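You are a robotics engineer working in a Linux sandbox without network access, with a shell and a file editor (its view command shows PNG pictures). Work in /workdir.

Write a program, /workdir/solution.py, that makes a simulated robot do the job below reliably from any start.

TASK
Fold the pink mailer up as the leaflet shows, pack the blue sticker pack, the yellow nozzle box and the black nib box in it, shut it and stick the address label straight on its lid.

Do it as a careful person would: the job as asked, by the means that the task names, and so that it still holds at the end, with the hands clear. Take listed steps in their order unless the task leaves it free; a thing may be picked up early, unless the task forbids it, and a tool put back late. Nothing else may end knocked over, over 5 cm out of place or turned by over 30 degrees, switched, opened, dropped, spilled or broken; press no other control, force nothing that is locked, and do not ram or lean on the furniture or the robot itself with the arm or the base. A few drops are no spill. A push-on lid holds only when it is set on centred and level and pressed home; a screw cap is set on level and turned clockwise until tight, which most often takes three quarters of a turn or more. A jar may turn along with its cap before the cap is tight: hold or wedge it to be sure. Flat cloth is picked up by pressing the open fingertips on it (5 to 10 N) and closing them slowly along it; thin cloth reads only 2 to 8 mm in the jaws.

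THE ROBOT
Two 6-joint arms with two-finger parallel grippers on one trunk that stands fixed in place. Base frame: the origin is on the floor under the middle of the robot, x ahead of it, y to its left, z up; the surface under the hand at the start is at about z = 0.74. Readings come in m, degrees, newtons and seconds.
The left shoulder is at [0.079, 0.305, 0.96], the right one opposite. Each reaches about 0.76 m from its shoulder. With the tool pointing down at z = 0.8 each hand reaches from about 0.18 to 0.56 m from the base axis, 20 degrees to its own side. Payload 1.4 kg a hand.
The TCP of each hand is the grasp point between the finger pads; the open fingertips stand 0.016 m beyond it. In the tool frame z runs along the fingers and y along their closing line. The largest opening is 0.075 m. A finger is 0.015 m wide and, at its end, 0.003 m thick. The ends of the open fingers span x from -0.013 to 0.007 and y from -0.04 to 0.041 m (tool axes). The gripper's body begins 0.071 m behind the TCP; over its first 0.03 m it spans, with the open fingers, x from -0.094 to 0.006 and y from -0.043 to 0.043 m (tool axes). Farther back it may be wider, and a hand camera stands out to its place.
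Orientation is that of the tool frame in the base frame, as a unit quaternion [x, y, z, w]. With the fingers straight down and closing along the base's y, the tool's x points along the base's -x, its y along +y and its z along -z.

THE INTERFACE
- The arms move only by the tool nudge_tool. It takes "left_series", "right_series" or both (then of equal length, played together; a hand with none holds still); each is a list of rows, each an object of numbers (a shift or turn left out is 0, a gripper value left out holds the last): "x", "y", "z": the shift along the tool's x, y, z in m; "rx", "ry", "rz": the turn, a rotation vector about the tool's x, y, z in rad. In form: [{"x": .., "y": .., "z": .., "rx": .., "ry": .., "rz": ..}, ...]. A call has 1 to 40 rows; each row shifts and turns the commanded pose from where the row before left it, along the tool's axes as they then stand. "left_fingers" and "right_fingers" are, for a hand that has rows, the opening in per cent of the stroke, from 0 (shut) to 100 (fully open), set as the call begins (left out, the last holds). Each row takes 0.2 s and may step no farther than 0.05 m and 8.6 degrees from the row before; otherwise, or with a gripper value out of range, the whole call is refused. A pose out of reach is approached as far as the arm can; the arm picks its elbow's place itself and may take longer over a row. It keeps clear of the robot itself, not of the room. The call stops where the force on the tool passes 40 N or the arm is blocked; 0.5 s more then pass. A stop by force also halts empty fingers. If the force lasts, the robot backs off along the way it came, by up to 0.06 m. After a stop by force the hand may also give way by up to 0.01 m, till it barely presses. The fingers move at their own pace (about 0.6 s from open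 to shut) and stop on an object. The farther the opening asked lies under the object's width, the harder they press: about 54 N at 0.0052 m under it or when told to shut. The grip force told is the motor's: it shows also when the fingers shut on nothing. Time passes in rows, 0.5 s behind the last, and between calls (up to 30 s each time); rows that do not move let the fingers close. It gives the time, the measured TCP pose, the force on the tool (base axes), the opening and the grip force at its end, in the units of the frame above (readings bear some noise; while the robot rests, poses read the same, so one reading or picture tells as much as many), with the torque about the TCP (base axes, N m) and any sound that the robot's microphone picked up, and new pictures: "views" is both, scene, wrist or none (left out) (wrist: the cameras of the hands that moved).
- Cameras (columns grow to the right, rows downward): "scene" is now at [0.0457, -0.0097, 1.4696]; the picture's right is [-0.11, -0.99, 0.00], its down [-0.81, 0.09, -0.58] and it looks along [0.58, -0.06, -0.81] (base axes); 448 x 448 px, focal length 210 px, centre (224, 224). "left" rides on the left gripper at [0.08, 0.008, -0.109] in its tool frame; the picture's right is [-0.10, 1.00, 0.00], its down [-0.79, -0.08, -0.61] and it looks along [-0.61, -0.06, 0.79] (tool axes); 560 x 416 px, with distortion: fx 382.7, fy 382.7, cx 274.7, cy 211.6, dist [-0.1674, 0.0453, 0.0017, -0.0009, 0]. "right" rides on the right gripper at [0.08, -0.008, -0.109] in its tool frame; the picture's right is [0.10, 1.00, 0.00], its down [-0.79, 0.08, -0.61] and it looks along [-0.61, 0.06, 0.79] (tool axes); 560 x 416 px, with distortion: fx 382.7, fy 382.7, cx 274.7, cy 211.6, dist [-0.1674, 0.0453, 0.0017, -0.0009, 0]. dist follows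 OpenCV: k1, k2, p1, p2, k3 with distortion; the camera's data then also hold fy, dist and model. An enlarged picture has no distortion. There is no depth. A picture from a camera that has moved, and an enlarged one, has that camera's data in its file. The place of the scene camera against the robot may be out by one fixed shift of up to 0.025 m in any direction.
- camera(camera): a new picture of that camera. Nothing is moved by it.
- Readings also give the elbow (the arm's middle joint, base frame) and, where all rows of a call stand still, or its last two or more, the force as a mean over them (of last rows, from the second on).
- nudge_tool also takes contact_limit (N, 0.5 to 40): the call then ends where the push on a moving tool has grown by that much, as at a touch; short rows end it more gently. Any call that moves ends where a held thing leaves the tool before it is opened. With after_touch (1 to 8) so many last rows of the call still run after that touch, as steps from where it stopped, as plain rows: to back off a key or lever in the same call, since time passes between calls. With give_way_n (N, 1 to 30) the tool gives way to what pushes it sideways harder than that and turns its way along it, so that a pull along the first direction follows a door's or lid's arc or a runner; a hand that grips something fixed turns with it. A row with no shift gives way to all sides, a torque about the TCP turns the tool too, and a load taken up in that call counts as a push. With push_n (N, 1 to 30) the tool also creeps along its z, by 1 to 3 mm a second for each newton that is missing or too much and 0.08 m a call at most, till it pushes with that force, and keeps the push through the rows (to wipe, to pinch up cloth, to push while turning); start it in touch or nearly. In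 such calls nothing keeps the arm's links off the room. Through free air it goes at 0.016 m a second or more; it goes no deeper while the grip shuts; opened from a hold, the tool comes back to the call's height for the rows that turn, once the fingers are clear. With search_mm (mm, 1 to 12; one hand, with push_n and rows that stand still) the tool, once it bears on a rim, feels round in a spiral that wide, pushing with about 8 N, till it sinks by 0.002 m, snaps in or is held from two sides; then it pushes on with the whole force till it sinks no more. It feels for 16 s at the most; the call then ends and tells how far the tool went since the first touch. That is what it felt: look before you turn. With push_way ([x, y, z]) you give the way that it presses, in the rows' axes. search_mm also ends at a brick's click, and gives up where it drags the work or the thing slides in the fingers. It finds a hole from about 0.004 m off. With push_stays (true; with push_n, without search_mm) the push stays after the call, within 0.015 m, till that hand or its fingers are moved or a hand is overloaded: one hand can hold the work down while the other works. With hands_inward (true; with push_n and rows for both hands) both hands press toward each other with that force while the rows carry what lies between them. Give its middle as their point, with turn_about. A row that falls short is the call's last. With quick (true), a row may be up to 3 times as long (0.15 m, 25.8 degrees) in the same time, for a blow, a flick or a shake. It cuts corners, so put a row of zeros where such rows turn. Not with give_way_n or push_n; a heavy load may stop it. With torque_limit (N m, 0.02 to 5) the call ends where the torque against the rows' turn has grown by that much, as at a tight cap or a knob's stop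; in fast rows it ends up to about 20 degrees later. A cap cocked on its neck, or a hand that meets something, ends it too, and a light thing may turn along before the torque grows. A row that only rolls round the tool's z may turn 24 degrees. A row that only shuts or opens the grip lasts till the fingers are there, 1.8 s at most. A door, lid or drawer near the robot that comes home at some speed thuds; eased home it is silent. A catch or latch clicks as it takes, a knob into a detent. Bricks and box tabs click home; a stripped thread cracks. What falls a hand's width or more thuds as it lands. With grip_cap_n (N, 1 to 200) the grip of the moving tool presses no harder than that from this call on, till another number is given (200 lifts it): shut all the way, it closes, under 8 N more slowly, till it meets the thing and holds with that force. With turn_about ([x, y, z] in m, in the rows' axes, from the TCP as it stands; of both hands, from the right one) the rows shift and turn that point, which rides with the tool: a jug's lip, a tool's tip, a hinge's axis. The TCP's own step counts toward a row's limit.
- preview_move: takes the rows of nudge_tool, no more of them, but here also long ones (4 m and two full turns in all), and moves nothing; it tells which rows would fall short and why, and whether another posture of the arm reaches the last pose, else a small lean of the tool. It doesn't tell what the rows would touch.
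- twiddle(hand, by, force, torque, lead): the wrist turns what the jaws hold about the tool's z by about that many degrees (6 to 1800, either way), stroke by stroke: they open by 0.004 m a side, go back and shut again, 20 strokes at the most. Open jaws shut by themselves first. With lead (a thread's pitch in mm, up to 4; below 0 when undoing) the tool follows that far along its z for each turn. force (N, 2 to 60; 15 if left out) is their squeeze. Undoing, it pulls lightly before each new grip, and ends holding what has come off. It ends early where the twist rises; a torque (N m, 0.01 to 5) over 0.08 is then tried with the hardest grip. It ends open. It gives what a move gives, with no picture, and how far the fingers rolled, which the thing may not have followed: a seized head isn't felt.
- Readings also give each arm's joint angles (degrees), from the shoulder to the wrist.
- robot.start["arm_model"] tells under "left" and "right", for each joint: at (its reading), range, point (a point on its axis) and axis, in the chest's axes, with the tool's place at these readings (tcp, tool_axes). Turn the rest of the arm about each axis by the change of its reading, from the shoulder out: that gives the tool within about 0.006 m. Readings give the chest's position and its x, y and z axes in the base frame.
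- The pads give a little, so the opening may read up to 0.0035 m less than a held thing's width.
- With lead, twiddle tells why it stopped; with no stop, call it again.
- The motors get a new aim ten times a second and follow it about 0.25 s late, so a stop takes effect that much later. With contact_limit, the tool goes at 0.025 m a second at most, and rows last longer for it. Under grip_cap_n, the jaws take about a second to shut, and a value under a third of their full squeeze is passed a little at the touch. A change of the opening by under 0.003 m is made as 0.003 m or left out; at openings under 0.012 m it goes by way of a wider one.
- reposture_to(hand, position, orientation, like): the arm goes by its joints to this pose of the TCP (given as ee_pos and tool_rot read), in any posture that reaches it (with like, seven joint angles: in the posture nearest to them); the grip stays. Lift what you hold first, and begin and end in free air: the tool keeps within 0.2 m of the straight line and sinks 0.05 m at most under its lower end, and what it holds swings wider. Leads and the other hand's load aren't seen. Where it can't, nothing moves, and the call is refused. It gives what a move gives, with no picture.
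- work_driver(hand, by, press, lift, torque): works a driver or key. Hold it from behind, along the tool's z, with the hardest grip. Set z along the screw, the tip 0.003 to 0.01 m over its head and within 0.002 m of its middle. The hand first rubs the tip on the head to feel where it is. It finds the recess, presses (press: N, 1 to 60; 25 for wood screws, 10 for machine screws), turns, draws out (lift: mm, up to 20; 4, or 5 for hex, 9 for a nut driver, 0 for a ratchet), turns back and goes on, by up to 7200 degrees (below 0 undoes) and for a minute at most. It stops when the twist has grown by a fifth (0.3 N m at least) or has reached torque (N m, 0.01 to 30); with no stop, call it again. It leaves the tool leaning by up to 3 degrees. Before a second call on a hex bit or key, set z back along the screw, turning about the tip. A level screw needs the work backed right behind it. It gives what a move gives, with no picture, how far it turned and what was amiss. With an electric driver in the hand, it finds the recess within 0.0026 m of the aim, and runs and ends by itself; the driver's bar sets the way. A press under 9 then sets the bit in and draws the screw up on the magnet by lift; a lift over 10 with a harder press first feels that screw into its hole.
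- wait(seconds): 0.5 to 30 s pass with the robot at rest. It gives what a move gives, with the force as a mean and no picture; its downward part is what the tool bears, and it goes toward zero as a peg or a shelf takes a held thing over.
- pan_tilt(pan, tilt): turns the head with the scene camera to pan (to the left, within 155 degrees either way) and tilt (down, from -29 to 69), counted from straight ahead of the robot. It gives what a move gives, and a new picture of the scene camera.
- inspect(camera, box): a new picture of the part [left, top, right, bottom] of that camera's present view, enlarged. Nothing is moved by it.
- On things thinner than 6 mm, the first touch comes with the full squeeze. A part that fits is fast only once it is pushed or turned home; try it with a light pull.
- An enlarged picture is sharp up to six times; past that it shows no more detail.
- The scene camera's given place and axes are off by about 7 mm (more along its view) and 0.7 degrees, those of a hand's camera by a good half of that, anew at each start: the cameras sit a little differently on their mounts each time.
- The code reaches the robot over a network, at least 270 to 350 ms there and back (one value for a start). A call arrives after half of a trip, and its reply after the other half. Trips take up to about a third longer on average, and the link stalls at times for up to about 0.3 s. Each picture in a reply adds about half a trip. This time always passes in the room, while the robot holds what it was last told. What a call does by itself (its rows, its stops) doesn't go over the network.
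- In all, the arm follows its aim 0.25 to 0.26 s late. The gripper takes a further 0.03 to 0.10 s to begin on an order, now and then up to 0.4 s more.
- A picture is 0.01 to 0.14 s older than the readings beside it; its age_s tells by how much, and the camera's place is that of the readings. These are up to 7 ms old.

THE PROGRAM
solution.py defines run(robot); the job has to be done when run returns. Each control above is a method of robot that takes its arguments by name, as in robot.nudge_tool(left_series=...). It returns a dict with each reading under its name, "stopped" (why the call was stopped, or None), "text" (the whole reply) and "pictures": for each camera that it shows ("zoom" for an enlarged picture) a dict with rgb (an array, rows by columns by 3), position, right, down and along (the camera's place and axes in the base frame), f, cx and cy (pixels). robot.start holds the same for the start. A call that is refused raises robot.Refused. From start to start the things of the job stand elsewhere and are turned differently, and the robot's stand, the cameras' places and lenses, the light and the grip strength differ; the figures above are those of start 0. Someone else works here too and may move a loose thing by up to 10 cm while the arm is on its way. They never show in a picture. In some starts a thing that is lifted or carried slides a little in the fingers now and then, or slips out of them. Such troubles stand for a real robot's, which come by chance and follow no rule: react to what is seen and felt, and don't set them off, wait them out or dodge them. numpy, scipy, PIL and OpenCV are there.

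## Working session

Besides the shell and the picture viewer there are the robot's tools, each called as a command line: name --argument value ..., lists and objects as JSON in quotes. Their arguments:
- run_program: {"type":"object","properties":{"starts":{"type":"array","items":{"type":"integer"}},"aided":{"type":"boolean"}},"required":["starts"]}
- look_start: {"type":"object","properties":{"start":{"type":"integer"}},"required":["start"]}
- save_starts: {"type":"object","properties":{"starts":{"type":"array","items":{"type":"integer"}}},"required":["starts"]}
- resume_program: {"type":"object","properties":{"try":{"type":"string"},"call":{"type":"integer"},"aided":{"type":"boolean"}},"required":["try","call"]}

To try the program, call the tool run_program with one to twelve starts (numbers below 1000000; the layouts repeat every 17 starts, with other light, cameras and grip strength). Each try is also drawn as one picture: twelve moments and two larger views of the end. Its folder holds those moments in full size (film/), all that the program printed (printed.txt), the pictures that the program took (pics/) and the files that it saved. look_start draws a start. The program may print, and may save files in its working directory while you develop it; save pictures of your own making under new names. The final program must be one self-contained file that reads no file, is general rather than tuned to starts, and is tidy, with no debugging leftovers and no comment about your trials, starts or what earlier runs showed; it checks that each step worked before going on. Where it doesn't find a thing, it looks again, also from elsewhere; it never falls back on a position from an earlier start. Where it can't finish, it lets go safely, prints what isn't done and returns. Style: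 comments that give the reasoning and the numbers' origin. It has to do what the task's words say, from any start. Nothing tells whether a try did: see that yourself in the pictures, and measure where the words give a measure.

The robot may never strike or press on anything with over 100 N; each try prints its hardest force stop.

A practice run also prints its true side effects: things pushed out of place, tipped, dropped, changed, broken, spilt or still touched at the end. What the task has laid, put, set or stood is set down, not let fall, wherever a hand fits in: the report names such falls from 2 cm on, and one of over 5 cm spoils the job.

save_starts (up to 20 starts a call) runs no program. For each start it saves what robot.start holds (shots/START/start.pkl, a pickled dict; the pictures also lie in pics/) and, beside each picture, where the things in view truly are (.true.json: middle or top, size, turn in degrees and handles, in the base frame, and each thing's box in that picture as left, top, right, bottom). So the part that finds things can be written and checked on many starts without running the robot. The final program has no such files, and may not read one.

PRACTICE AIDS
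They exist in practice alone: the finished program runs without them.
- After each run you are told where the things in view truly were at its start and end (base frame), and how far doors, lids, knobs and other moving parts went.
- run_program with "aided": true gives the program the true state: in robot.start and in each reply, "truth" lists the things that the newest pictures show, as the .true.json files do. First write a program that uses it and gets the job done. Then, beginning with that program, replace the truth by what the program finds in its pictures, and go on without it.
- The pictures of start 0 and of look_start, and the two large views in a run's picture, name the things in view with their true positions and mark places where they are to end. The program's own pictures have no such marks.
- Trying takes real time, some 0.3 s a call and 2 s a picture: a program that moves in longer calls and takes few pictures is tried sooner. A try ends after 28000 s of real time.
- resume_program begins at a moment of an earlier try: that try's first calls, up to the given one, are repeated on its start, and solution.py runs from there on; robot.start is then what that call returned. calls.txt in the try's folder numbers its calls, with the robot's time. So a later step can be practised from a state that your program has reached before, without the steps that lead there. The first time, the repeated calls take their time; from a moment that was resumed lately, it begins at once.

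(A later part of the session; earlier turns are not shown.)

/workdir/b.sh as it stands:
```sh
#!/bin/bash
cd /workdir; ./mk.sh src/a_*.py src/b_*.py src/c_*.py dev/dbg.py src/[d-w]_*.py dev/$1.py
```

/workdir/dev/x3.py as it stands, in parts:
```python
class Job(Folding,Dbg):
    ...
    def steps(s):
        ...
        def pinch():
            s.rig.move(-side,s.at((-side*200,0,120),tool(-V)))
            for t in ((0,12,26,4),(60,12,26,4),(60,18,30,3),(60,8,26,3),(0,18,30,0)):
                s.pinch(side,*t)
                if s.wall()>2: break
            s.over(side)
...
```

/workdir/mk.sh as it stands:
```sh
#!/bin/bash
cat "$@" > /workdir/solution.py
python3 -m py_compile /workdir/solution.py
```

```bash
cd /workdir; cat src/d_hands.py src/e_seeing.py src/f_fold.py
```

```text
class Hands:
    """Moves that all steps share. Places are in the box frame."""

    def at(self, place, rot, force=ZERO, point=TIP):
        return self.box.pose(vec(*place), rot, force, point)

    def felt(self, side):
        """Where the point that the hand was last aimed by has got to."""
        arm = self.rig.arm[side]
        return self.box.local(arm.here(arm.aim.point).place)

    def way_to(self, side, pose, height):
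        """Straight up to `height`, across and down to `pose`."""
        now = self.rig.arm[side].aim
        rise = [p.moved(max(0.0, height - p.at(TIP)[2]) * Z) for p in (now, pose)]
        return rise + [pose]

    def hop(self, poses, height, gaps=None, **options):
        return self.rig.go({side: self.way_to(side, pose, height) for side, pose in poses.items()},
                           gaps=gaps, **options)

    def unload(self, side):
        """End a push before the hand leaves, or its sprung-back arm would drag the card."""
        return self.rig.move(side, self.rig.arm[side].aim.moved())

    def take_stand(self, side, pose, place, rot, force, height):
        """This hand goes to `pose`; the other holds the card down at `place` with its shut fingertips."""
        work, hold = self.way_to(side, pose, height), self.way_to(-side, self.at((*place, 14), rot), height)
        # The working hand makes room before the other comes in.
        self.rig.go({side: work, -side: hold[:1] + hold}, gaps={side: WIDE, -side: 0})
        self.st('hop') #dbg
        self.press(-side, place, rot, force)

    def press(self, side, place, rot, force):
        self.rig.move(side, [self.at((*place, 8), rot), self.at((*place, CARD), rot, -5 * Z)], 6, hold=1)
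        self.rig.move(side, self.at((*place, self.felt(side)[2]), rot, (4 - force) * Z))


class Seeing(Hands):
    """Finding the mailer, and keeping track of it."""

    def hand_views(self):
        return [HandView(self.rig.reply["pictures"][arm.name], arm)
                for arm in self.rig.arm.values() if arm.name in self.rig.reply["pictures"]]

    def scene_view(self, points=None):
        """The head camera's picture, enlarged around `points`, and corrected once the camera is calibrated."""
        if points is None:
            view = View(self.rig.robot.camera(camera="scene")["pictures"]["scene"])
        else:
            pixels = self.scene.project(points)[0]
            middle, half = (pixels.min(0) + pixels.max(0)) / 2, max(38, np.ptp(pixels, axis=0).max() / 2 + 4)
            size = np.array(self.scene.light.shape[::-1] * 2)
            window = np.r_[middle - half, middle + half].clip(0, size).astype(int).tolist()
            view = View(self.rig.robot.inspect(camera="scene", box=window)["pictures"]["zoom"])
        view.shift_by(self.scene_error, view.place)
        return view

    def park(self):
        """Both hands up and out to the sides, where they hide nothing from the head camera."""
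        self.rig.go({s: self.way_to(s, Pose(vec(250, -s * 440, 240), tool(-U)), 200) for s in NAME},
                    gaps={LEFT: OPEN, RIGHT: OPEN})

    def find_mailer(self):
        self.scene_error = np.zeros(6)
        self.park()
        self.scene = self.scene_view()
        self.box = find_blank(self.scene)
        if self.box is None:
            raise Failed("the flat mailer is not to be seen")

    def calibrate_arms(self):
        """Picture the blank from postures like those of the work to come, and fit the arms' errors."""
        stand = Frame(np.clip(self.box.origin[0], 350, 400), np.clip(self.box.origin[1], -90, 90), 0)
        views = []
        for u, v, z, swing, forward, outward in ((130, 70, 170, 0, 5, 10), (110, 110, 130, 0, 35, 12), (140, -20, 125, 0, 0, 28),
                                                 (100, 20, 150, 45, 18, 18), (90, -20, 125, 90, 5, 30), (105, -40, 190, 80, 12, 12)):
            poses = {s: stand.pose(vec(s * u, v, z), tool(turn(Z, s * swing) @ -V, (-V, forward), (s * U, outward)))
                     for s in NAME}
            self.rig.go(poses, hold=2, views="wrist")
            if MOCK: self.st('view') #dbg
            if MOCK: continue #dbg
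            views += self.hand_views()
        if MOCK: return #dbg
        self.box, errors = calibrate(list(self.rig.arm.values()), views, self.box)
        print('cal', np.array([e for _, e in errors]), *[f'\n  {np.degrees(a.offsets)} {a.shift} {a.mount[:3]}' for a in self.rig.arm.values()]) #dbg
        for arm in self.rig.arm.values():
            arm.aim, arm.seed = arm.here(), arm.joints + arm.offsets
        blank = Mailer(self.box, {})
        start, place, rot = match_outline(blank, [self.scene], 50, 3), self.scene.place, self.scene.rot
        self.scene.shift_by(np.r_[self.box.origin - start.box.origin, ZERO], place)
        fit_mailer(blank, [self.scene], (15, 0.012), reach=(12, 8, 6, 6), backed_too=False)
        self.scene_error = np.r_[self.scene.place - place, unspin(self.scene.rot @ rot.T)]


WIDE = 64.0                             # the opening at which one finger works and the other is clear


class Folding(Seeing):
    """Steps 2 to 5 of the leaflet."""

    def lift_edge(self, side, edge, inward, length, rot, push=7.0, top=60):
        """Raise a flat flap by friction: a fingertip is pushed against its edge and led along its arc."""
        arm, edge, point = self.rig.arm[side], vec(*edge, 0), finger(rot, -inward, WIDE)

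        def at(place, force=ZERO):
            return self.at(place, rot, force, point)

        def arc(angle):
            radial, up = cos(angle) * inward - sin(angle) * Z, sin(angle) * inward + cos(angle) * Z
            return at(start + length * (inward - radial), push * radial + min(angle / 8, 1.5) * up - Z)
        for clearance in (4, 6, 2.5, 8, 4):
            clear = edge - clearance * inward
            self.rig.move(side, [at(clear + 30 * Z), at(clear + 9 * Z)], 25, gap=WIDE, hold=1)
            aim, free = clear + (clear + 9 * Z - self.felt(side)), arm.force[2]
            for height in (-3,) if self.box.world(edge)[0] < self.table_edge - 8 else (1, -0.5, -2, -3.5, -5):
                self.rig.move(side, at(aim + height * Z), 4, hold=1)
                if arm.force[2] - free > 5:
                    break
            self.st('touch', side) #dbg
            # The rubber tip sticks to the table till its load is nearly gone. Eased off by half a
            # millimetre a row it then slides into the edge; any faster and it shoots over the card.
            start = aim + height * Z + (clearance + 1) * inward
            rises = [*np.arange(0, 3.5, 0.5), 3.6, 4.4, 5.4, 6.6, 8, 10, 13, 17, 22]
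            self.rig.move(side, [arc(np.degrees(rise / length)) for rise in rises])
            self.st('22', side, -side) #dbg
            # A tip that has slipped off springs inward by the 17 mm or so that the push bends the arm.
            lifted = (self.felt(side) - edge) @ inward < 13
            if lifted:
                self.rig.move(side, [arc(a) for a in range(26, top + 1, 6)])
                self.st('top', side, -side) #dbg
            self.rig.move(side, [arm.aim.moved(force=arm.aim.force / 3), arm.aim.moved(self.box.rot @ (8 * Z - 30 * inward))], 12)
            if lifted:
                return
        raise Failed("a flap does not lift off the table")

    def fold_flat(self, side, crease, inward, length, rot, hold):
        """Push a half raised flap over until it lies on the card: only then does it rest upright."""
        crease, radius, point = vec(*crease, CARD), length - 20, finger(rot, -inward, WIDE)

        def at(place, force=ZERO):
            return self.at(crease + place, rot, force, point)

        def on_arc(angle):
            return at(radius * (sin(angle) * Z - cos(angle) * inward))
        # The tip rises with the flap's edge at first: sliding up the pad it would lock by friction.
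        self.rig.move(side, [at(height * Z - (length + 8) * inward) for height in (45, 4)], 25, gap=WIDE)
        self.rig.move(side, [at((length * sin(a) - 15) * Z - (length * cos(a) + 2) * inward) for a in range(18, 79, 12)], 10)
        self.st('78', side, -side) #dbg
        self.rig.move(side, [on_arc(a) for a in range(92, 170, 12)] + [at(radius * inward + 3 * Z, -8 * Z)], 10, hold=hold)
        self.st('flat', side, -side) #dbg
        self.rig.move(side, [on_arc(a) for a in (150, 120, 90)] + [at(height * Z - 25 * inward) for height in (radius, 95)], 25)
        self.st('rest', side) #dbg

    def slide_blank(self, target):
        """Two fingertips on the side walls slide and turn the blank."""
        way = turn(Z, -wrap(self.box.yaw - target.yaw) / 2) @ U
        rot = {s: target.rot @ tool(-V, (s * U, 12), (-V, 8)) for s in NAME}
        frames = [Frame(*(self.box.origin + k * (target.origin - self.box.origin))[:2],
                        self.box.yaw + k * wrap(target.yaw - self.box.yaw)) for k in np.linspace(0, 1.2, 7)]
        spots = {s: [f.world(s * 140 * way + CARD * Z) for f in frames] for s in NAME}
        self.hop({s: Pose(p[0] + 10 * Z, rot[s]) for s, p in spots.items()}, 110, {LEFT: 0, RIGHT: 0})
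        self.rig.go({s: [Pose(p[0], rot[s]), Pose(p[0], rot[s], -12 * Z)] for s, p in spots.items()}, 6, hold=1)
        if not self.touched:
            # Under this load the middle of the tips reads 2.3 mm over the table when they are on the card.
            for arm in self.rig.arm.values():
                arm.lengthen(np.clip(arm.here().place[2] - 2.3, -4, 4))
                print('longer', round(arm.longer, 1)) #dbg
            self.touched = True
        slip = {s: self.rig.arm[s].here().place - p[0] for s, p in spots.items()}
        # The card slides on the table at a third of the load; the rubber tips hold three times that.
        pull = {s: 4 * (p[-1] - p[0]) / max(10, np.linalg.norm(p[-1] - p[0])) - 12 * Z for s, p in spots.items()}
        self.rig.go({s: [Pose(q, rot[s], pull[s]) for q in p[1:]] for s, p in spots.items()}, 15)
        aims = {s: p[-1] for s, p in spots.items()}
        for _ in range(2):
            lag = {s: (spots[s][-1] + slip[s] - self.rig.arm[s].here().place) * (U + V) for s in NAME}
            if max(map(np.linalg.norm, lag.values())) > 3:
                aims = {s: aims[s] + lag[s] for s in NAME}
                self.rig.go({s: Pose(aims[s], rot[s], pull[s]) for s in NAME}, 8)
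        ends = {s: self.rig.arm[s].here().place * (U + V) + CARD * Z for s in NAME}
        self.rig.go({s: [Pose(p, rot[s], -12 * Z), Pose(p, rot[s]), Pose(p + 30 * Z, rot[s])] for s, p in ends.items()}, 12)
        self.box = target

    def square_blank(self):
        self.table_edge, target = (200, Frame(*MOCK_BOX, 0)) if MOCK else choose_place(self.scene, self.box)
        self.touched = False
        print('target', self.table_edge, target.origin, target.yaw) #dbg
        for _ in range(4):
            self.slide_blank(target)
            self.st('dragged') #dbg
            self.relocate()
            miss = self.box.origin - target.origin
            if abs(miss[0]) < 6 and abs(miss[1]) < 10 and abs(self.box.yaw - target.yaw) < 3:
                return

    def crease_back_ear(self, side):
        out = side * U
        rot = tool(-V, (out, 8), (-V, 4))
        self.take_stand(side, self.at((side * 130, 92, 40), rot), (-side * 35, 45), tool(-V, (-out, 25), (-V, 10)), 22, 100)
        self.st('hold', -side) #dbg
        self.lift_edge(side, (side * 159.5, 92), -out, 60, rot)
        self.fold_flat(side, (side * 100, 92), -out, 60, tool(-V, (out, 22), (-V, 10)), 5)
        self.hint({('back ear', side): 95}) #dbg
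        self.unload(-side)

    def fold_front(self, side):
        out = side * U
        rot, hold, u = tool(out, (out, 5), (-V, 7)), tool(-V, (-V, 12), (-out, 28)), side * 82
        self.take_stand(side, self.at((u, -105, 45), rot), (-side * 20, 27), hold, 22, 60)
        self.st('hold', -side) #dbg
        self.lift_edge(side, (u, -135), V, 71, rot)
        self.hint({'front': 28}) #dbg
        self.fold_flat(side, (u, -64), V, 71, tool(out, (out, 24), (-V, 6)), 3)
        self.hint({'front': 90}) #dbg
        self.unload(-side)

    def sweep(self, side, crease, along, inward, rot, radius, gap, squeeze, hold):
        """Fold a flap flat in the air. It runs out `along` from the crease and is to turn `inward`."""
        point = finger(rot, inward, gap)
        arc = [self.at(crease + radius * (cos(a) * along + sin(a) * inward), rot, ZERO, point)
               for a in range(-20, 161, 15)]
        self.rig.move(side, arc, 12)
        self.st('swept', side, -side) #dbg
        self.rig.move(side, self.at(crease - radius * along + 2 * inward, rot), 5, gap=0, hold=hold, grip_cap_n=squeeze)
        self.st('clamped', side, -side) #dbg

    def fold_front_ear(self, side):
        out = side * U
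        rot, hold = tool(out, (out, 33)), tool(-out, (-out, 33))
        self.rig.go({-side: self.way_to(-side, self.at((-side * 68, -64, 50), hold), 110),
                     side: self.way_to(side, self.at((side * 136, -82, 42), rot, ZERO, finger(rot, V, 52)), 110)},
                    gaps={side: 52, -side: 50})
        self.rig.grip(-side, 0, grip_cap_n=40)
        self.st('wall held', -side) #dbg
        self.sweep(side, vec(side * 100, -64, 42), out, V, rot, 36, 52, 12, 2)
        self.rig.move(side, self.at((side * 64, -62, 42), rot), gap=52, hold=2)
        self.rig.move(side, [self.at((side * 64, -62, 100), rot)], 20)
        self.rig.grip(-side, 50)
        self.hint({('front ear', side): 95}) #dbg
        self.st('ear', side) #dbg

    def raise_side(self, side):
        out = side * U
        rot, hold = tool(-V, (out, 8)), tool(-V, (-V, 15), (-out, 18))
        self.take_stand(side, self.at((side * 220, 0, 40), rot), (-side * 12, -5), hold, 22, 130)
        self.st('hold', -side) #dbg
        self.lift_edge(side, (side * 249.4, 0), -out, 72, rot)
        self.rig.move(side, self.at((side * 262, 0, 60), rot), 25, gap=0, hold=2)
        self.rig.move(side, [self.at((side * 258, 0, 14), rot), self.at((side * 252, 0, 7), rot)], 25)
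        rot = tool(-V, (out, 25))
        self.st('before', side) #dbg
        self.rig.move(side, [self.at((side * (103 + 118 * cos(a)), 0, 118 * sin(a)), tool(-V, (out, min(25, 8 + a / 2))))
                             for a in range(10, 61, 10)], 15)
        self.st(60, side, -side) #dbg
        self.rig.move(side, [self.at((side * (103 + 118 * cos(a)), 0, 118 * sin(a)), rot) for a in range(70, 101, 10)]
                      + [self.at((side * 62, 0, 100), rot)], 15)
        self.st(110, side, -side) #dbg
        self.rig.move(side, [self.at((side * 110, 0, 118), rot), self.at((side * 170, 0, 105), rot),
                             self.at((side * 200, 0, 105), rot), self.at((side * 200, 0, 160), rot)], 25)
        self.hint({('outer', side): 40, ('top', side): 10, ('inner', side): 35}) #dbg
        self.st('rest', side) #dbg
        self.unload(-side)

    def raise_back(self, side):
        """Swing the back wall upright by its ears, hand over hand. This hand ends up holding it."""
        crease = vec(0, 64, CARD / 2)

        def on_ear(hand, slant, angle, above=0.0):
            """The hand on its ear, leaning `slant` degrees less than the wall has turned."""
            rot = tool(-V, (-V, angle - slant))
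            return self.at(crease + turn(U, angle) @ vec(hand * 99, 38, 38) - above * rot[:, 2], rot)
        grips = ((side, -6, 0, 33), (-side, 19, 32, 57), (side, 44, 56, 90))
        self.hop({hand: on_ear(hand, slant, start, 45) for hand, slant, start, _ in grips[:2]}, 130, {LEFT: 36, RIGHT: 36})
        for i, (hand, slant, start, end) in enumerate(grips):
            self.rig.move(hand, [on_ear(hand, slant, start, 45), on_ear(hand, slant, start)], 20)
            self.rig.grip(hand, 0, grip_cap_n=200)
            self.st('ear held', hand) #dbg
            if i:
                self.rig.grip(-hand, 36)
                aside = on_ear(-hand, 30, 57, 60) if i == 1 else self.at((-hand * 170, 0, 130), tool(-V, (-V, 30), (-hand * U, 20)))
                self.rig.move(-hand, [on_ear(-hand, grips[i - 1][1], start, 40), aside], 25)
            self.hint({'back': (start + end) / 2}) if i == 9 else 0 #dbg
            self.rig.move(hand, [on_ear(hand, slant, a) for a in np.linspace(start, end, 6)[1:]])
            self.hint({'back': end}) #dbg
            self.st('swung', hand) #dbg
        self.rig.move(side, self.rig.arm[side].aim.moved(force=-3 * Z))

    def roll_side(self, side):
        out, v = side * U, -20

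        def rot(tilt):
            return tool(-V, (-V, 23), (out, tilt))

        def inner(a, z, tilt, gap=70):
            return self.at((side * (103 - a), v, z), rot(tilt), ZERO, finger(rot(tilt), -out, gap))

        def outer(tilt, gap):
            return self.at((side * 104.5, v, 28), rot(tilt), ZERO, finger(rot(tilt), out, gap))
        self.hop({side: inner(-125, 75, 25)}, 120, {side: 70})
        self.st('ready', side, -side) #dbg
        self.hint({(k, side): 90 for k in ('outer', 'top', 'inner')}) #dbg
        self.rig.move(side, [inner(-45, 108, 35), inner(0, 118, 45), inner(25, 112, 45)], 15)
        self.st('up', side, -side) #dbg
        self.rig.move(side, [inner(42, 98, 45), inner(49, 78, 45)], 10)
        self.st('L', side, -side) #dbg
        self.shot('L') #dbg
        for tilt, gap in ((35, 62), (24, 46), (12, 27), (0, 0)):
            self.rig.move(side, outer(tilt, max(gap, 10)), gap=gap, hold=1, grip_cap_n=20)
            self.st(tilt, side, -side) #dbg
        self.rig.grip(side, 0, grip_cap_n=200)
        self.st('squeezed', side, -side) #dbg
        self.shot('rolled') #dbg
```

```bash
cd /workdir; cat dev/dbg.py dev/x1.py dev/mock.py
```

```text
# ---------------- development only ----------------
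import os, pickle, builtins, sys
from PIL import Image
np.set_printoptions(precision=1, suppress=True, linewidth=200)
MOCK = os.environ.get('MOCK')
START = int(MOCK) if MOCK else int(os.getcwd().split('start')[-1].split('_')[0])
VAR = START // 17
_log = sys.stdout if MOCK else open('log.txt', 'w')
def print(*a, **k): _log.write(' '.join(str(x) for x in a) + '\n'); _log.flush()
PRIOR = {LEFT: ([0, -.65, .65, -2.1, 1.7, -4.35], [-8, -7, -2.2]), RIGHT: ([.2, -1.1, .7, -2.05, 1.8, 0], [-8.3, 2.5, -3.7])}
SH = {'left ': 'L', 'right ': 'R', 'front ': 'f', 'back ': 'b', 'outer wall': 'o', 'inner wall': 'i', 'wall top': 't', 'lid wing': 'w', 'wall': 'W', 'ear': 'e'}
def thing(r, n):
    for t in r.get('truth', []):
        if t['name'] == n: return t
GAUGE = [Frame(0, 0, 90)]
def truth_frame(r):
    t = thing(r, 'pink mailer')
    return Frame(*GAUGE[0].world(vec(*t['centre']) * 1000)[:2], t['yaw'] + GAUGE[0].yaw) if t else None
def plain(o):
    if isinstance(o, dict): return {k: plain(v) for k, v in o.items()}
    if isinstance(o, (list, tuple)): return type(o)(plain(v) for v in o)
    if type(o).__name__ in globals() and hasattr(o, '__dict__') and type(o).__module__ == __name__: return {'__cls': type(o).__name__, **plain(o.__dict__)}
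    return o
def unplain(o):
    if isinstance(o, dict):
        d = {k: unplain(v) for k, v in o.items()}
        if '__cls' in d:
            x = object.__new__(globals()[d.pop('__cls')]); x.__dict__.update(d); return x
        return d
    if isinstance(o, (list, tuple)): return type(o)(unplain(v) for v in o)
    return o
class Spy:
    """wraps the robot: counts calls, logs odd replies, keeps pictures"""
    def __init__(s, robot): s.r = robot; s.start = robot.start; s.Refused = robot.Refused; s.n = s.nb = 0; s.pics = []; s.calls = []; s.last = robot.start; s.rig = None; s.ang = {}; s.tag = ''
    def __getattr__(s, name):
        def f(**k):
            r = getattr(s.r, name)(**k); s.n += 1; s.last = {**s.last, **r}
            if not MOCK: s.calls.append(dict(n=s.n, name=name, k=k, r={a: b for a, b in r.items() if a not in ('pictures', 'arm_model')}))
            for l in r['text'].split('\n'):
                if l.strip() and not l.startswith(('left_', 'right_', 'chest', 'head', 't:', 'left joints', 'right joints')) and 'stops so far' not in l and name not in ('inspect', 'camera', 'preview_move', 'pan_tilt'): s.bad(l)
            for key, p in r.get('pictures', {}).items():
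                if not MOCK:
                    s.pics.append(dict(n=s.n, key=key, pic=p, tag=s.tag, r={a: b for a, b in s.last.items() if a not in ('pictures', 'arm_model')}))
            return r
        return f
    def bad(s, l):
        s.nb += 1
        if s.nb < 7: print('  !!', s.n, l.replace('hand out of reach, approached as far as the arm can', 'short').replace('(the readings are from after the stop); the commanded pose is now the measured one', '')[:130])
        if s.nb == 12: raise Failed('too many odd replies')
    def dump(s):
        if not MOCK: pickle.dump((s.pics, s.start), open('keep.pkl', 'wb')); pickle.dump(s.calls, open('calls.pkl', 'wb'))
class Dbg:
    def setup(s, spy):
        s.spy = spy; s.prev = {}; s.k = 0
    def use_prior(s):
        for side, a in s.rig.arm.items():
            a.offsets = np.radians(PRIOR[side][0]); a.shift = vec(*PRIOR[side][1]); a.rebase()
    def set_gauge(s):
        if MOCK: return
        f = truth_frame(s.spy.last); dy = s.box.yaw - f.yaw; s.gauge = GAUGE[0] = Frame(*(s.box.origin - turn(Z, dy) @ f.origin)[:2], 90 + dy)
        print('gauge', s.box.origin - f.origin, round(dy, 1), 'scene', s.scene_error[:3], np.degrees(s.scene_error[3:]))
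    def relocate(s):
        f = truth_frame(s.spy.last)
        if f and not MOCK: s.box = f
    def st(s, tag, *sides):
        if MOCK: s.spy.r.report(tag); return
        a = {}
        for t in s.spy.last.get('truth', []):
            if 'now' in t:
                k = t['name'][12:]
                for x, y in SH.items(): k = k.replace(x, y)
                a[k] = t['now']
        o = ' '.join(f'{k}={v:.0f}' for k, v in sorted(a.items()) if abs(v - s.prev.get(k, 0)) > 1.4); s.prev.update({k: v for k, v in a.items() if abs(v - s.prev.get(k, 0)) > 1.4})
        f = truth_frame(s.spy.last); t = thing(s.spy.last, 'pink mailer')
        if f:
            d = s.box.local(f.origin); y = f.yaw - s.box.yaw
            if np.linalg.norm(d) > 1.5 or abs(y) > 1 or t['tilt'] > 1: o += f" |{d[0]:.0f},{d[1]:.0f} y{y:.0f} t{t['tilt']}"
        hs = []
        for side in sides:
            arm = s.rig.arm[side]; p = s.box.local(arm.here(arm.aim.point).place); F = s.box.rot.T @ arm.force
            hs.append(f"{NAME[side][0]}({p[0]:.0f},{p[1]:.0f},{p[2]:.1f})F({F[0]:.0f},{F[1]:.0f},{F[2]:.0f})g{arm.gap:.0f}")
        print(f'[{s.spy.n}] {tag}', *hs, o)
    def hint(s, angles):
        if MOCK: s.spy.r.angles.update(angles); s.spy.r.job = s
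    def shot(s, tag, x=(0, 0, 40), half=230):
        if MOCK: return
        s.spy.tag = tag; s.scene_view(s.box.world([[-half, 0, 0], [half, 0, 0], [0, -140, 0], [0, 200, 200]])); r = s.spy.last
        s.k += 1; Image.fromarray(r['pictures']['zoom']['rgb']).save('v_%02d_%s.png' % (s.k, tag))
    def snap(s, tag, wrist=True):
        """pictures for the offline data set"""
        if MOCK: return
        s.spy.tag = tag; s.shot(tag)
        if wrist:
            for side in NAME: s.wshot(tag + NAME[side][0].upper(), side)
    def wshot(s, tag, side):
        if MOCK: return
        s.spy.tag = tag; r = s.spy.camera(camera=NAME[side])
        s.k += 1; Image.fromarray(r['pictures'][NAME[side]]['rgb']).save('v_%02d_%s.png' % (s.k, tag))
    def mark(s, name):
        """store the state for resume_program"""
        if MOCK: pickle.dumps(unplain(plain(s.rig.arm)) and plain((s.box, s.rig.arm))); return
        d = {k: v for k, v in s.__dict__.items() if k not in ('rig', 'spy', 'robot', 'eyes', 'scene0')}
        e = {k: v for k, v in s.eyes.__dict__.items() if k not in ('rig', 'robot')} if hasattr(s, 'eyes') else {}
        os.makedirs('/workdir/state', exist_ok=True)
        pickle.dump(plain((d, s.rig.arm, e, s.spy.n, name)), open('/workdir/state/%d_%.1f.pkl' % (START, s.spy.last['t']), 'wb'))
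        print(f'== {name}: call {s.spy.n} t={s.spy.last["t"]:.0f}'); s.spy.dump()
    def restore(s):
        t = s.spy.start['t']
        if MOCK or t < 1: return None
        c = [(abs(float(f.split('_')[1][:-4]) - t), -os.path.getmtime('/workdir/state/' + f), f) for f in os.listdir('/workdir/state') if f.startswith('%d_' % START)]
        d, arms, e, n, name = unplain(pickle.load(open('/workdir/state/' + min(c)[2], 'rb')))
        s.__dict__.update(d); s.rig.arm.update(arms); s.spy.n = n; s.rig.take(s.spy.start)
        GAUGE[0] = s.gauge
        print('resumed after', name, min(c)[0]); return name
TARGET={0:(360,-20),5:(405,-90),7:(390,-110),9:(405,-90),10:(375,0),12:(365,20),14:(395,0),11:(375,50),3:(360,-50),16:(360,-120)}
class Job(Folding,Dbg):
    def __init__(s,robot):
        spy=Spy(robot); s.setup(spy); s.rig=Rig(spy); s.hint({})
    def near(s): return RIGHT if s.box.origin[1]<0 else LEFT
    def steps(s):
        push,tilt=[(13,10),(17,10),(14,3),(14,20)][VAR%4]
        def cal():
            s.box=Frame(*MOCK_BOX,0) if MOCK else None
            s.park() if MOCK else s.find_mailer()
            s.calibrate_arms(); s.set_gauge()
        def sides():
            s.raise_side(LEFT); s.relocate(); s.raise_side(RIGHT)
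        def second():
            s.rig.grip(s.near(),40); s.st('let go',LEFT,RIGHT); s.roll_side(s.near())
            s.rig.go({d:s.rig.arm[d].aim for d in NAME},gaps={LEFT:40,RIGHT:40},hold=3); s.rig.go({d:s.rig.arm[d].aim.moved(100*Z) for d in NAME})
        return [('cal',cal),('drag',s.square_blank),('front',lambda:s.fold_front(s.near())),('fearL',lambda:s.fold_front_ear(LEFT)),('fearR',lambda:s.fold_front_ear(RIGHT)),
            ('bearL',lambda:s.crease_back_ear(LEFT)),('bearR',lambda:s.crease_back_ear(RIGHT)),
            ('sides',sides),('back',lambda:s.raise_back(s.near())),('rollL',lambda:s.roll_side(-s.near())),('rollR',second)][:STOP]
STOP=99 if MOCK else 9
def run(robot):
    j=Job(robot); done=j.restore()
    try:
        for name,f in j.steps():
            if done:
                if name==done: done=None
                continue
            if MOCK: print(name)
            f(); j.relocate()
            if name!='cal': j.snap(name,False)
            j.mark(name)
    except Failed as e: print('FAILED',e)
    j.shot('end'); j.spy.dump()
# offline check of solution.py: reach, joint margins, hand-hand / hand-mailer / table distances
import sys,os,pickle,numpy as np
sys.path.insert(0,'/workdir/dev'); sys.path.insert(0,'/workdir')
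os.environ['MOCK']=sys.argv[1]
import solution as S, col
from scipy.spatial.transform import Rotation as Rot
class FK:
    def __init__(s,a): s.a=a
    def fk(s,q,full): p,R,P,A=s.a.chain(q); return (p+s.a.shift)/1000,R,(P+s.a.shift)/1000,A
TRUNK=[col.cyl((0,0,-700),(0,0,700),45),col.box((-50,140),(-420,420),(140,162))]
class Mock:
    class Refused(Exception): pass
    def __init__(s):
        s.start=pickle.load(open(f'/workdir/shots/{int(sys.argv[1])%17}/start.pkl','rb')); s.start['truth']=[]; s.angles={}; s.job=None; s.last=dict(s.start,pictures={},text=''); s.reset(); s.t=0; s.gap={-1:75,1:75}; s.buf=[]
    def reset(s): s.m={}
    def note(s,k,v,w):
        if v<s.m.get(k,(1e9,))[0]: s.m[k]=(v,w)
    def nudge_tool(s,**k):
        rig=s.job.rig; cur=dict(getattr(s,'q',{sd:a.seed for sd,a in rig.arm.items()})); n=0
        for sd,a in rig.arm.items():
            if a.name+'_fingers' in k: s.gap[sd]=k[a.name+'_fingers']*.75
            n=max(n,len(k.get(a.name+'_series',[])))
        s.t+=0.2*n+0.85; moving={b[0] for b in s.buf}
        sl={n:s.job.box.world(v) for n,v in S.slabs(s.angles).items()}
        for i,(sd,q,miss) in enumerate(s.buf):
            cur[sd]=q; a=rig.arm[sd]; qq=q-a.offsets; mg=np.degrees(np.minimum(qq-a.low,a.high-qq)); s.note('joint',mg.min(),f'{a.name[0]}{mg.argmin()+1}'); s.note('-miss',-miss,a.name[0])
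            if (i+1)%len(moving): continue
            P={d:col.arm_parts(FK(rig.arm[d]),cur[d],s.gap[d]) for d in cur}
            def near(k,A,B,lab):
                for x,u in A.items():
                    for y,v in B.items():
                        if (np.maximum(u.min(0)-v.max(0),v.min(0)-u.max(0))).max()<45: s.note(k,col.dist(u,v),f'{lab}{x}/{y}')
            near('arms',P[-1],P[1],'')
            for d in moving:
                big={x:v for x,v in P[d].items() if x[0]!='f' or x=='fore'}; h=S.NAME[d][0]+':'
                near('card',big,sl,h); near('plates',{x:v for x,v in P[d].items() if x in('f+b','f-b')},sl,h)
                near('trunk',{x:v for x,v in P[d].items() if x!='upper'},dict(enumerate(TRUNK)),h)
                for x,v in P[d].items():
                    if x not in('f+a','f-a'): s.note('table',v[:,2].min(),h+x)
        s.buf=[]; s.q=cur
        for sd,a in rig.arm.items():
            q=cur[sd]-a.offsets; p,R=a.chain(q)[:2]; s.last[a.name+'_ee_pos']=(p+S.TABLE)/1000; s.last[a.name+'_tool_rot']=Rot.from_matrix(R).as_quat()
            s.last[a.name+'_joint angles']=np.insert(np.degrees(q),2,0); s.last[a.name+'_finger_gap']=max(s.gap[sd],2.5)/1000
        s.last['t']=s.t; return dict(s.last)
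    def wait(s,seconds): s.t+=seconds; return dict(s.last)
    def report(s,tag):
        lim={'joint':5,'-miss':-.5,'arms':42,'card':10,'plates':1,'trunk':25,'table':8}
        o=[f'{k}={v:.0f}({w})' for k,(v,w) in s.m.items() if v<lim[k]]
        if o and o!=getattr(s,'o',0): print(' ',tag,*o)
        s.o=o
        s.reset()
M=Mock(); order=S.Arm.order
def spy(self,pose):
    r=order(self,pose); M.buf.append((-1 if self.name=='left' else 1,self.seed,self.miss)); return r
S.Arm.order=spy
if len(sys.argv)>2: S.MOCK_BOX=[float(x) for x in sys.argv[2].split(',')]
S.run(M); print('time',round(M.t))
```

```bash
cd /workdir; sed -i 's/s.at((-side\*200,0,120),tool(-V))/s.at((-side*265,-10,130),tool(-V))/' dev/x3.py; ./b.sh x3; for s in 9 26 43; do echo == $s; python3 dev/mock.py $s 378,-30 2>&1 | tail -22; done
```

```text
== 9
  view arms=38(f-b/f+b)
longer 0.7
longer 0.7
push 13
  hop arms=40(fore/m5)
  touch arms=37(fore/m5)
  18 arms=38(fore/m5)
  26 arms=31(fore/m5)
push 16
  hop arms=40(fore/m5)
  touch arms=37(fore/m5)
  18 arms=38(fore/m5)
  26 arms=31(fore/m5)
push 19
  hop arms=40(fore/m5)
  touch arms=37(fore/m5)
  18 arms=38(fore/m5)
  26 arms=31(fore/m5)
time 126
== 26
  view arms=38(f-b/f+b)
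longer 0.7
longer 0.7
pinch 0 12 26 4
pinch 60 12 26 4
pinch 60 18 30 3
pinch 60 8 26 3
pinch 0 18 30 0
  rest joint=4(r4)
time 142
== 43
  view arms=38(f-b/f+b)
longer 0.7
longer 0.7
time 91
```

run_program --starts '[9,26,43]' --aided true

```text
start 9: the program ran to its end; ended at 90 s after 39 calls; force stops 0; side effects: mo box is still touched; picture: runs/034_start9/film.png
truly, at the start (base frame, m): pink mailer middle [0.432, -0.023, 0.741], turned -64.0 degrees; blue sticker pack middle [0.521, -0.464, 0.756], turned -101.0 degrees; pink mailer inside top [0.435, -0.022, 0.743], turned -64.0 degrees; yellow nozzle box middle [0.605, -0.48, 0.756], turned -101.0 degrees; black nib box middle [0.438, -0.447, 0.756], turned -101.0 degrees; address label middle [0.372, 0.33, 0.815], turned -106.0 degrees; label feeder middle [0.409, 0.319, 0.777], turned -106.0 degrees; pink mailer left inner wall middle [0.339, 0.172, 0.741], turned to 0.0 degrees (shut 90.0, open 0.0); pink mailer left wall top middle [0.355, 0.137, 0.741], turned to 0.0 degrees (shut 90.0, open 0.0); order goods board middle [0.521, -0.464, 0.744], turned -101.0 degrees; pink mailer left outer wall middle [0.372, 0.102, 0.741], turned to 0.0 degrees (shut 90.0, open 0.0); pink mailer left back ear middle [0.465, 0.135, 0.741], turned to 0.0 degrees (shut 90.0, open 0.0); pink mailer left front ear middle [0.288, 0.05, 0.741], turned to -0.0 degrees (shut 90.0, open 0.0); pink mailer left lid wing middle [0.559, 0.169, 0.741], turned to 0.0 degrees (shut 90.0, open 0.0)
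truly, at the end (base frame, m): pink mailer middle [0.399, -0.047, 0.741], turned -85.0 degrees; pink mailer inside top [0.403, -0.047, 0.743], turned -85.0 degrees; black nib box middle [0.438, -0.447, 0.756], turned -101.0 degrees; address label middle [0.372, 0.33, 0.815], turned -106.0 degrees; pink mailer back wall middle [0.498, -0.039, 0.742], turned to 0.0 degrees (shut 90.0, open 0.0); pink mailer left outer wall middle [0.387, 0.091, 0.742], turned to 0.0 degrees (shut 90.0, open 0.0); pink mailer right front ear middle [0.312, -0.184, 0.745], turned to -0.0 degrees (shut 90.0, open 0.0); pink mailer left back ear middle [0.486, 0.089, 0.742], turned to 0.0 degrees (shut 90.0, open 0.0); pink mailer front wall middle [0.3, -0.055, 0.745], turned to 6.5 degrees (shut 90.0, open 0.0); pink mailer right outer wall middle [0.41, -0.186, 0.742], turned to 0.0 degrees (shut 90.0, open 0.0); pink mailer left wall top middle [0.384, 0.13, 0.742], turned to 0.4 degrees (shut 90.0, open 0.0); pink mailer left front ear middle [0.291, 0.073, 0.745], turned to 0.1 degrees (shut 90.0, open 0.0); pink mailer right wall top middle [0.414, -0.225, 0.742], turned to 0.2 degrees (shut 90.0, open 0.0); pink mailer lid middle [0.596, -0.031, 0.742], turned to -0.0 degrees (shut 90.0, open 0.0); pink mailer right back ear middle [0.507, -0.168, 0.742], turned to 0.1 degrees (shut 90.0, open 0.0); pink mailer right inner wall middle [0.417, -0.263, 0.742], turned to -0.1 degrees (shut 90.0, open 0.0)
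truly, parts that move: pink mailer left inner wall turns from 90 (shut) to 0 (open) degrees: 0 at the start, 0 to 0 on the way, -0 at the end; pink mailer left wall top turns from 90 (shut) to 0 (open) degrees: 0 at the start, 0 to 0.4 on the way, 0.4 at the end; pink mailer left outer wall turns from 90 (shut) to 0 (open) degrees: 0 at the start, 0 to 0.1 on the way, 0 at the end; pink mailer left back ear turns from 90 (shut) to 0 (open) degrees: 0 at the start, 0 to 0.1 on the way, 0 at the end; pink mailer left front ear turns from 90 (shut) to 0 (open) degrees: -0 at the start, -0 to 0.1 on the way, 0.1 at the end; pink mailer left lid wing turns from 90 (shut) to 0 (open) degrees: 0 at the start, 0 to 0 on the way, 0 at the end; pink mailer right front ear turns from 90 (shut) to 0 (open) degrees: -0 at the start, -0.1 to -0 on the way, -0 at the end; pink mailer right inner wall turns from 90 (shut) to 0 (open) degrees: 0 at the start, -0.1 to 0 on the way, -0.1 at the end

start 26: the program ran to its end; ended at 90 s after 36 calls; force stops 0; side effects: mo box is still touched; picture: runs/034_start26/film.png
truly, at the start (base frame, m): pink mailer middle [0.432, -0.023, 0.741], turned -64.0 degrees; blue sticker pack middle [0.521, -0.464, 0.756], turned -101.0 degrees; pink mailer inside top [0.435, -0.022, 0.743], turned -64.0 degrees; black nib box middle [0.438, -0.447, 0.756], turned -101.0 degrees; address label middle [0.372, 0.33, 0.815], turned -106.0 degrees; label feeder middle [0.409, 0.319, 0.777], turned -106.0 degrees; pink mailer right front ear middle [0.399, -0.182, 0.741], turned to -0.0 degrees (shut 90.0, open 0.0); pink mailer left inner wall middle [0.339, 0.172, 0.741], turned to 0.0 degrees (shut 90.0, open 0.0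); pink mailer right inner wall middle [0.525, -0.219, 0.741], turned to 0.0 degrees (shut 90.0, open 0.0); pink mailer right wall top middle [0.508, -0.184, 0.741], turned to 0.0 degrees (shut 90.0, open 0.0); order goods board middle [0.521, -0.464, 0.744], turned -101.0 degrees; pink mailer right outer wall middle [0.492, -0.149, 0.741], turned to 0.0 degrees (shut 90.0, open 0.0); pink mailer front wall middle [0.342, -0.066, 0.741], turned to 0.0 degrees (shut 90.0, open 0.0); pink mailer left wall top middle [0.355, 0.137, 0.741], turned to 0.0 degrees (shut 90.0, open 0.0); pink mailer left outer wall middle [0.372, 0.102, 0.741], turned to 0.0 degrees (shut 90.0, open 0.0); pink mailer left back ear middle [0.465, 0.135, 0.741], turned to 0.0 degrees (shut 90.0, open 0.0)
truly, at the end (base frame, m): pink mailer middle [0.395, -0.041, 0.741], turned -87.0 degrees; blue sticker pack middle [0.521, -0.464, 0.756], turned -101.0 degrees; pink mailer inside top [0.399, -0.041, 0.743], turned -87.0 degrees; yellow nozzle box middle [0.605, -0.48, 0.756], turned -101.0 degrees; black nib box middle [0.438, -0.447, 0.756], turned -101.0 degrees; address label middle [0.372, 0.33, 0.815], turned -106.0 degrees; pink mailer back wall middle [0.495, -0.036, 0.742], turned to 0.0 degrees (shut 90.0, open 0.0); pink mailer left outer wall middle [0.388, 0.098, 0.742], turned to 0.1 degrees (shut 90.0, open 0.0); pink mailer right front ear middle [0.305, -0.174, 0.75], turned to 0.1 degrees (shut 90.0, open 0.0); pink mailer left back ear middle [0.487, 0.093, 0.742], turned to 0.1 degrees (shut 90.0, open 0.0); pink mailer front wall middle [0.297, -0.046, 0.75], turned to 13.9 degrees (shut 90.0, open 0.0); pink mailer right outer wall middle [0.402, -0.18, 0.742], turned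 to 0.1 degrees (shut 90.0, open 0.0); pink mailer left wall top middle [0.386, 0.137, 0.742], turned to 0.2 degrees (shut 90.0, open 0.0); pink mailer left front ear middle [0.292, 0.083, 0.75], turned to 0.1 degrees (shut 90.0, open 0.0); pink mailer right wall top middle [0.404, -0.218, 0.742], turned to 0.2 degrees (shut 90.0, open 0.0); pink mailer right back ear middle [0.5, -0.164, 0.742], turned to 0.2 degrees (shut 90.0, open 0.0)
truly, parts that move: pink mailer right front ear turns from 90 (shut) to 0 (open) degrees: -0 at the start, -0 to 0.1 on the way, 0.1 at the end; pink mailer left inner wall turns from 90 (shut) to 0 (open) degrees: 0 at the start, 0 to 0 on the way, -0 at the end; pink mailer right inner wall turns from 90 (shut) to 0 (open) degrees: 0 at the start, -0.1 to 0 on the way, -0.1 at the end; pink mailer right wall top turns from 90 (shut) to 0 (open) degrees: 0 at the start, 0 to 0.3 on the way, 0.2 at the end; pink mailer right outer wall turns from 90 (shut) to 0 (open) degrees: 0 at the start, 0 to 0.1 on the way, 0.1 at the end; pink mailer front wall turns from 90 (shut) to 0 (open) degrees: 0 at the start, 0 to 36.1 on the way, 13.9 at the end; pink mailer left wall top turns from 90 (shut) to 0 (open) degrees: 0 at the start, 0 to 0.3 on the way, 0.2 at the end; pink mailer left outer wall turns from 90 (shut) to 0 (open) degrees: 0 at the start, 0 to 0.1 on the way, 0.1 at the end

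start 43: the program ran to its end; ended at 103 s after 47 calls; force stops 0; side effects: mo box is still touched; picture: runs/034_start43/film.png
truly, at the start (base frame, m): pink mailer middle [0.432, -0.023, 0.741], turned -64.0 degrees; blue sticker pack middle [0.522, -0.463, 0.756], turned -101.0 degrees; pink mailer inside top [0.435, -0.022, 0.743], turned -64.0 degrees; yellow nozzle box middle [0.605, -0.48, 0.756], turned -101.0 degrees; black nib box middle [0.438, -0.447, 0.756], turned -101.0 degrees; address label middle [0.372, 0.33, 0.815], turned -106.0 degrees; label feeder middle [0.409, 0.319, 0.777], turned -106.0 degrees; pink mailer left inner wall middle [0.339, 0.172, 0.741], turned to 0.0 degrees (shut 90.0, open 0.0); pink mailer left wall top middle [0.355, 0.137, 0.741], turned to 0.0 degrees (shut 90.0, open 0.0); pink mailer left outer wall middle [0.372, 0.102, 0.741], turned to 0.0 degrees (shut 90.0, open 0.0); pink mailer left back ear middle [0.465, 0.135, 0.741], turned to 0.0 degrees (shut 90.0, open 0.0); order goods board middle [0.522, -0.463, 0.744], turned -101.0 degrees; pink mailer left front ear middle [0.288, 0.051, 0.741], turned to -0.0 degrees (shut 90.0, open 0.0); pink mailer left lid wing middle [0.559, 0.169, 0.741], turned to 0.0 degrees (shut 90.0, open 0.0)
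truly, at the end (base frame, m): pink mailer middle [0.402, -0.041, 0.741], turned -86.0 degrees; blue sticker pack middle [0.522, -0.463, 0.756], turned -101.0 degrees; pink mailer inside top [0.406, -0.041, 0.743], turned -86.0 degrees; yellow nozzle box middle [0.605, -0.48, 0.756], turned -101.0 degrees; black nib box middle [0.438, -0.447, 0.756], turned -101.0 degrees; address label middle [0.372, 0.33, 0.815], turned -106.0 degrees; pink mailer back wall middle [0.501, -0.034, 0.741], turned to 0.0 degrees (shut 90.0, open 0.0); pink mailer right front ear middle [0.315, -0.175, 0.757], turned to 17.0 degrees (shut 90.0, open 0.0); pink mailer left outer wall middle [0.392, 0.097, 0.742], turned to 0.1 degrees (shut 90.0, open 0.0); pink mailer left back ear middle [0.491, 0.094, 0.742], turned to 0.0 degrees (shut 90.0, open 0.0); pink mailer front wall middle [0.304, -0.048, 0.749], turned to 13.1 degrees (shut 90.0, open 0.0); pink mailer right outer wall middle [0.411, -0.18, 0.742], turned to 0.0 degrees (shut 90.0, open 0.0); pink mailer left wall top middle [0.389, 0.136, 0.742], turned to 0.2 degrees (shut 90.0, open 0.0); pink mailer left front ear middle [0.296, 0.08, 0.749], turned to 0.0 degrees (shut 90.0, open 0.0); pink mailer right wall top middle [0.414, -0.219, 0.742], turned to 0.3 degrees (shut 90.0, open 0.0); pink mailer right back ear middle [0.509, -0.163, 0.742], turned to 0.1 degrees (shut 90.0, open 0.0)
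truly, parts that move: pink mailer left inner wall turns from 90 (shut) to 0 (open) degrees: 0 at the start, 0 to 0 on the way, -0 at the end; pink mailer left wall top turns from 90 (shut) to 0 (open) degrees: 0 at the start, 0 to 0.3 on the way, 0.2 at the end; pink mailer left outer wall turns from 90 (shut) to 0 (open) degrees: 0 at the start, 0 to 0.1 on the way, 0.1 at the end; pink mailer left back ear turns from 90 (shut) to 0 (open) degrees: 0 at the start, 0 to 0 on the way, 0 at the end; pink mailer left front ear turns from 90 (shut) to 0 (open) degrees: -0 at the start, -0 to 0.1 on the way, 0 at the end; pink mailer left lid wing turns from 90 (shut) to 0 (open) degrees: 0 at the start, 0 to 0 on the way, 0 at the end; pink mailer right front ear turns from 90 (shut) to 0 (open) degrees: -0 at the start, -0 to 41.4 on the way, 17 at the end; pink mailer right inner wall turns from 90 (shut) to 0 (open) degrees: 0 at the start, 0 to 0 on the way, -0 at the end
```

```bash
cd /workdir; for s in 9 26 43; do echo == $s; cat runs/034_start$s/log.txt; done
```

```text
== 9
cal [1.4 0.8 2.1 1.4 2.4 1.5 1.5 0.7 2.3 2.8 1.5 0.8] 
  [ 0.4 -0.1 -0.1  4.8  3.2 -3.8] [ 1.6 -4.1 -3.7] [-6.  -1.5 -0.1] 
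  [ 0.2  0.   0.2  3.3  0.1 -0.9] [ 0.4  3.8 -2.6] [ 1.7 -3.3 -3.3]
gauge [-13.2   5.6   0. ] -0.2 scene [-25.5  -9.1 -14.1] [ 0.6 -0.3  0.8]
== cal: call 8 t=19
longer 0.1
longer -1.2
== drag: call 13 t=37
push 13
[15] hop 
[19] touch r(44,-142,0.8)F(-1,0,13)g72 
[22] 12 r(46,-130,15.2)F(0,-10,-4)g73 l(1,21,0.9)F(-1,5,23)g0 fW=10
[23] 18 r(46,-129,21.1)F(1,-9,-5)g73 l(1,21,0.9)F(-1,4,23)g0 fW=15
[24] 26 r(47,-125,30.3)F(1,-9,-2)g73 l(1,21,0.9)F(-1,5,23)g0 fW=23
[26] rest fW=6
[28] hop 
[32] 45 r(78,-98,46.6)F(-0,-2,-1)g64  |0,2 y1 t0
[33] 78 r(82,-70,59.1)F(-0,-4,0)g64  |0,2 y1 t0
[34] 104 r(81,-34,56.4)F(1,-3,1)g64 l(-24,22,0.6)F(-2,0,20)g0  |0,2 y1 t0
[35] 128 r(83,-19,45.7)F(1,-5,2)g64 l(-24,22,0.6)F(-3,1,20)g0  |0,2 y1 t0
[36] 164 r(86,-12,16.5)F(-1,-0,1)g64 l(-24,22,0.6)F(-3,0,20)g0  |0,2 y1 t0
[37] flat r(88,-16,4.9)F(0,1,9)g64 l(-24,22,0.6)F(-3,1,19)g0  |0,2 y1 t0
[38] rest r(83,-89,97.0)F(-1,-0,-1)g64  |0,2 y1 t0
== tests: call 39 t=90
== 26
cal [2.5 1.1 2.1 1.6 1.6 1.7 0.7 1.1 4.3 3.8 2.  2.5] 
  [ 0.5  0.2 -0.3  4.8  3.3 -4.1] [-0.1 -5.4 -3.6] [-5.8 -0.6  7.9] 
  [-0.  -0.4  0.6  3.2  0.1 -0.9] [ 0.7  3.2 -2.6] [-2.8 -0.4 -0.6]
gauge [-13.5   2.4   0. ] -0.4 scene [-15.7  15.2  -0.4] [ 0.7 -0.5 -0.4]
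== cal: call 8 t=19
longer -0.7
longer -0.3
== drag: call 13 t=38
pinch 0 12 26 4
[16] press r(2,-102,0.5)F(-3,-6,26)g74 
[17] shut r(2,-101,0.5)F(-2,-1,26)g63  |-0,-2 y0 t0
[18] 6 r(1,-68,2.1)F(-2,-4,24)g62 fW=5 |-0,-2 y0 t0
[19] 12 r(1,-68,2.1)F(-1,-2,23)g61 fW=11 |-0,-2 y0 t0
[20] 21 r(1,-67,2.2)F(-1,-2,24)g61 fW=20 |-0,-2 y0 t0
[21] 35 r(1,-66,1.9)F(-1,-0,23)g60 fW=35 |-0,-2 y0 t0
[23] rest fW=12 |-0,-2 y0 t0
[25] hop 
[29] 45 r(85,-116,37.4)F(1,-3,-5)g63 fW=36 |1,3 y1 t0
[30] 78 r(80,-71,59.7)F(1,-3,0)g63 fW=14 |2,4 y2 t0
[31] 104 r(80,-34,56.7)F(1,-4,1)g63 l(-23,25,0.5)F(-1,-0,16)g0  |2,4 y2 t0
[32] 128 r(82,-18,46.5)F(0,-4,0)g63 l(-23,25,0.6)F(-2,1,17)g0  |2,4 y2 t0
[33] 164 r(84,-11,17.4)F(1,-1,2)g63 l(-23,25,0.6)F(-1,1,16)g0  |2,4 y2 t0
[34] flat r(87,-16,4.9)F(1,-3,7)g63 l(-23,25,0.5)F(-1,-0,17)g0  |2,4 y2 t0
[35] rest r(81,-89,97.8)F(-2,4,-1)g63  |2,4 y2 t0
== tests: call 36 t=90
== 43
cal [2.2 0.8 1.6 1.7 1.7 1.8 1.1 0.5 3.3 4.7 1.4 1.3] 
  [ 0.7  0.1  0.1  4.3  3.4 -4. ] [ 0.7 -5.7 -2. ] [ 7.5  1.2 -1.1] 
  [-0.1 -0.4  0.7  3.   0.1 -0.8] [-0.1  3.8 -2.4] [-7.3  0.3  6.9]
gauge [-14.1   2.2   0. ] -0.5 scene [ -9.7   7.6 -16.9] [ 0.7 -0.7  0.3]
== cal: call 8 t=19
longer -0.1
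longer -0.4
== drag: call 14 t=38
[15] hop 
[19] touch r(165,-89,-0.7)F(-1,2,11)g72 
[21] 20 r(154,-90,18.2)F(7,-0,-2)g73 l(-33,-33,0.8)F(-1,0,17)g0 Rfe=17
[22] 44 r(142,-90,39.6)F(7,2,4)g72 l(-33,-33,0.8)F(-1,0,17)g0 Rfe=41
[23] rest Rfe=16
[25] hop 
[29] touch r(116,-140,-0.1)F(-2,0,14)g72 
[31] 12 r(118,-127,13.6)F(1,-4,-4)g72 l(12,16,-0.5)F(-1,-0,16)g0 Rfe=24 fW=9
[32] 24 r(118,-122,27.5)F(-1,-2,-5)g72 l(12,17,-0.6)F(0,2,18)g0 Rfe=34 fW=19
[33] 40 r(118,-113,42.9)F(1,-4,-5)g72 l(12,17,-0.6)F(-0,2,18)g0 fW=35
[34] rest Rfe=17 fW=12
[36] hop 
[40] 45 r(85,-117,37.0)F(-1,-4,-6)g64 fW=34 |0,2 y2 t0
[41] 78 r(80,-72,58.6)F(-0,-3,1)g64 fW=13 |1,3 y2 t0
[42] 104 r(80,-35,55.2)F(2,-2,0)g64 l(-22,24,0.7)F(0,1,17)g0  |1,3 y2 t0
[43] 128 r(81,-20,44.5)F(1,-5,1)g64 l(-22,24,0.8)F(-1,-0,18)g0  |1,3 y2 t0
[44] 164 r(84,-12,16.7)F(1,-2,1)g64 l(-22,24,0.7)F(-2,1,18)g0  |1,3 y2 t0
[45] flat r(87,-18,4.6)F(-1,-0,7)g64 l(-22,24,0.7)F(-1,1,16)g0  |1,3 y2 t0
[46] rest r(82,-90,98.4)F(0,0,-4)g64  |1,3 y2 t0
== tests: call 47 t=102
```

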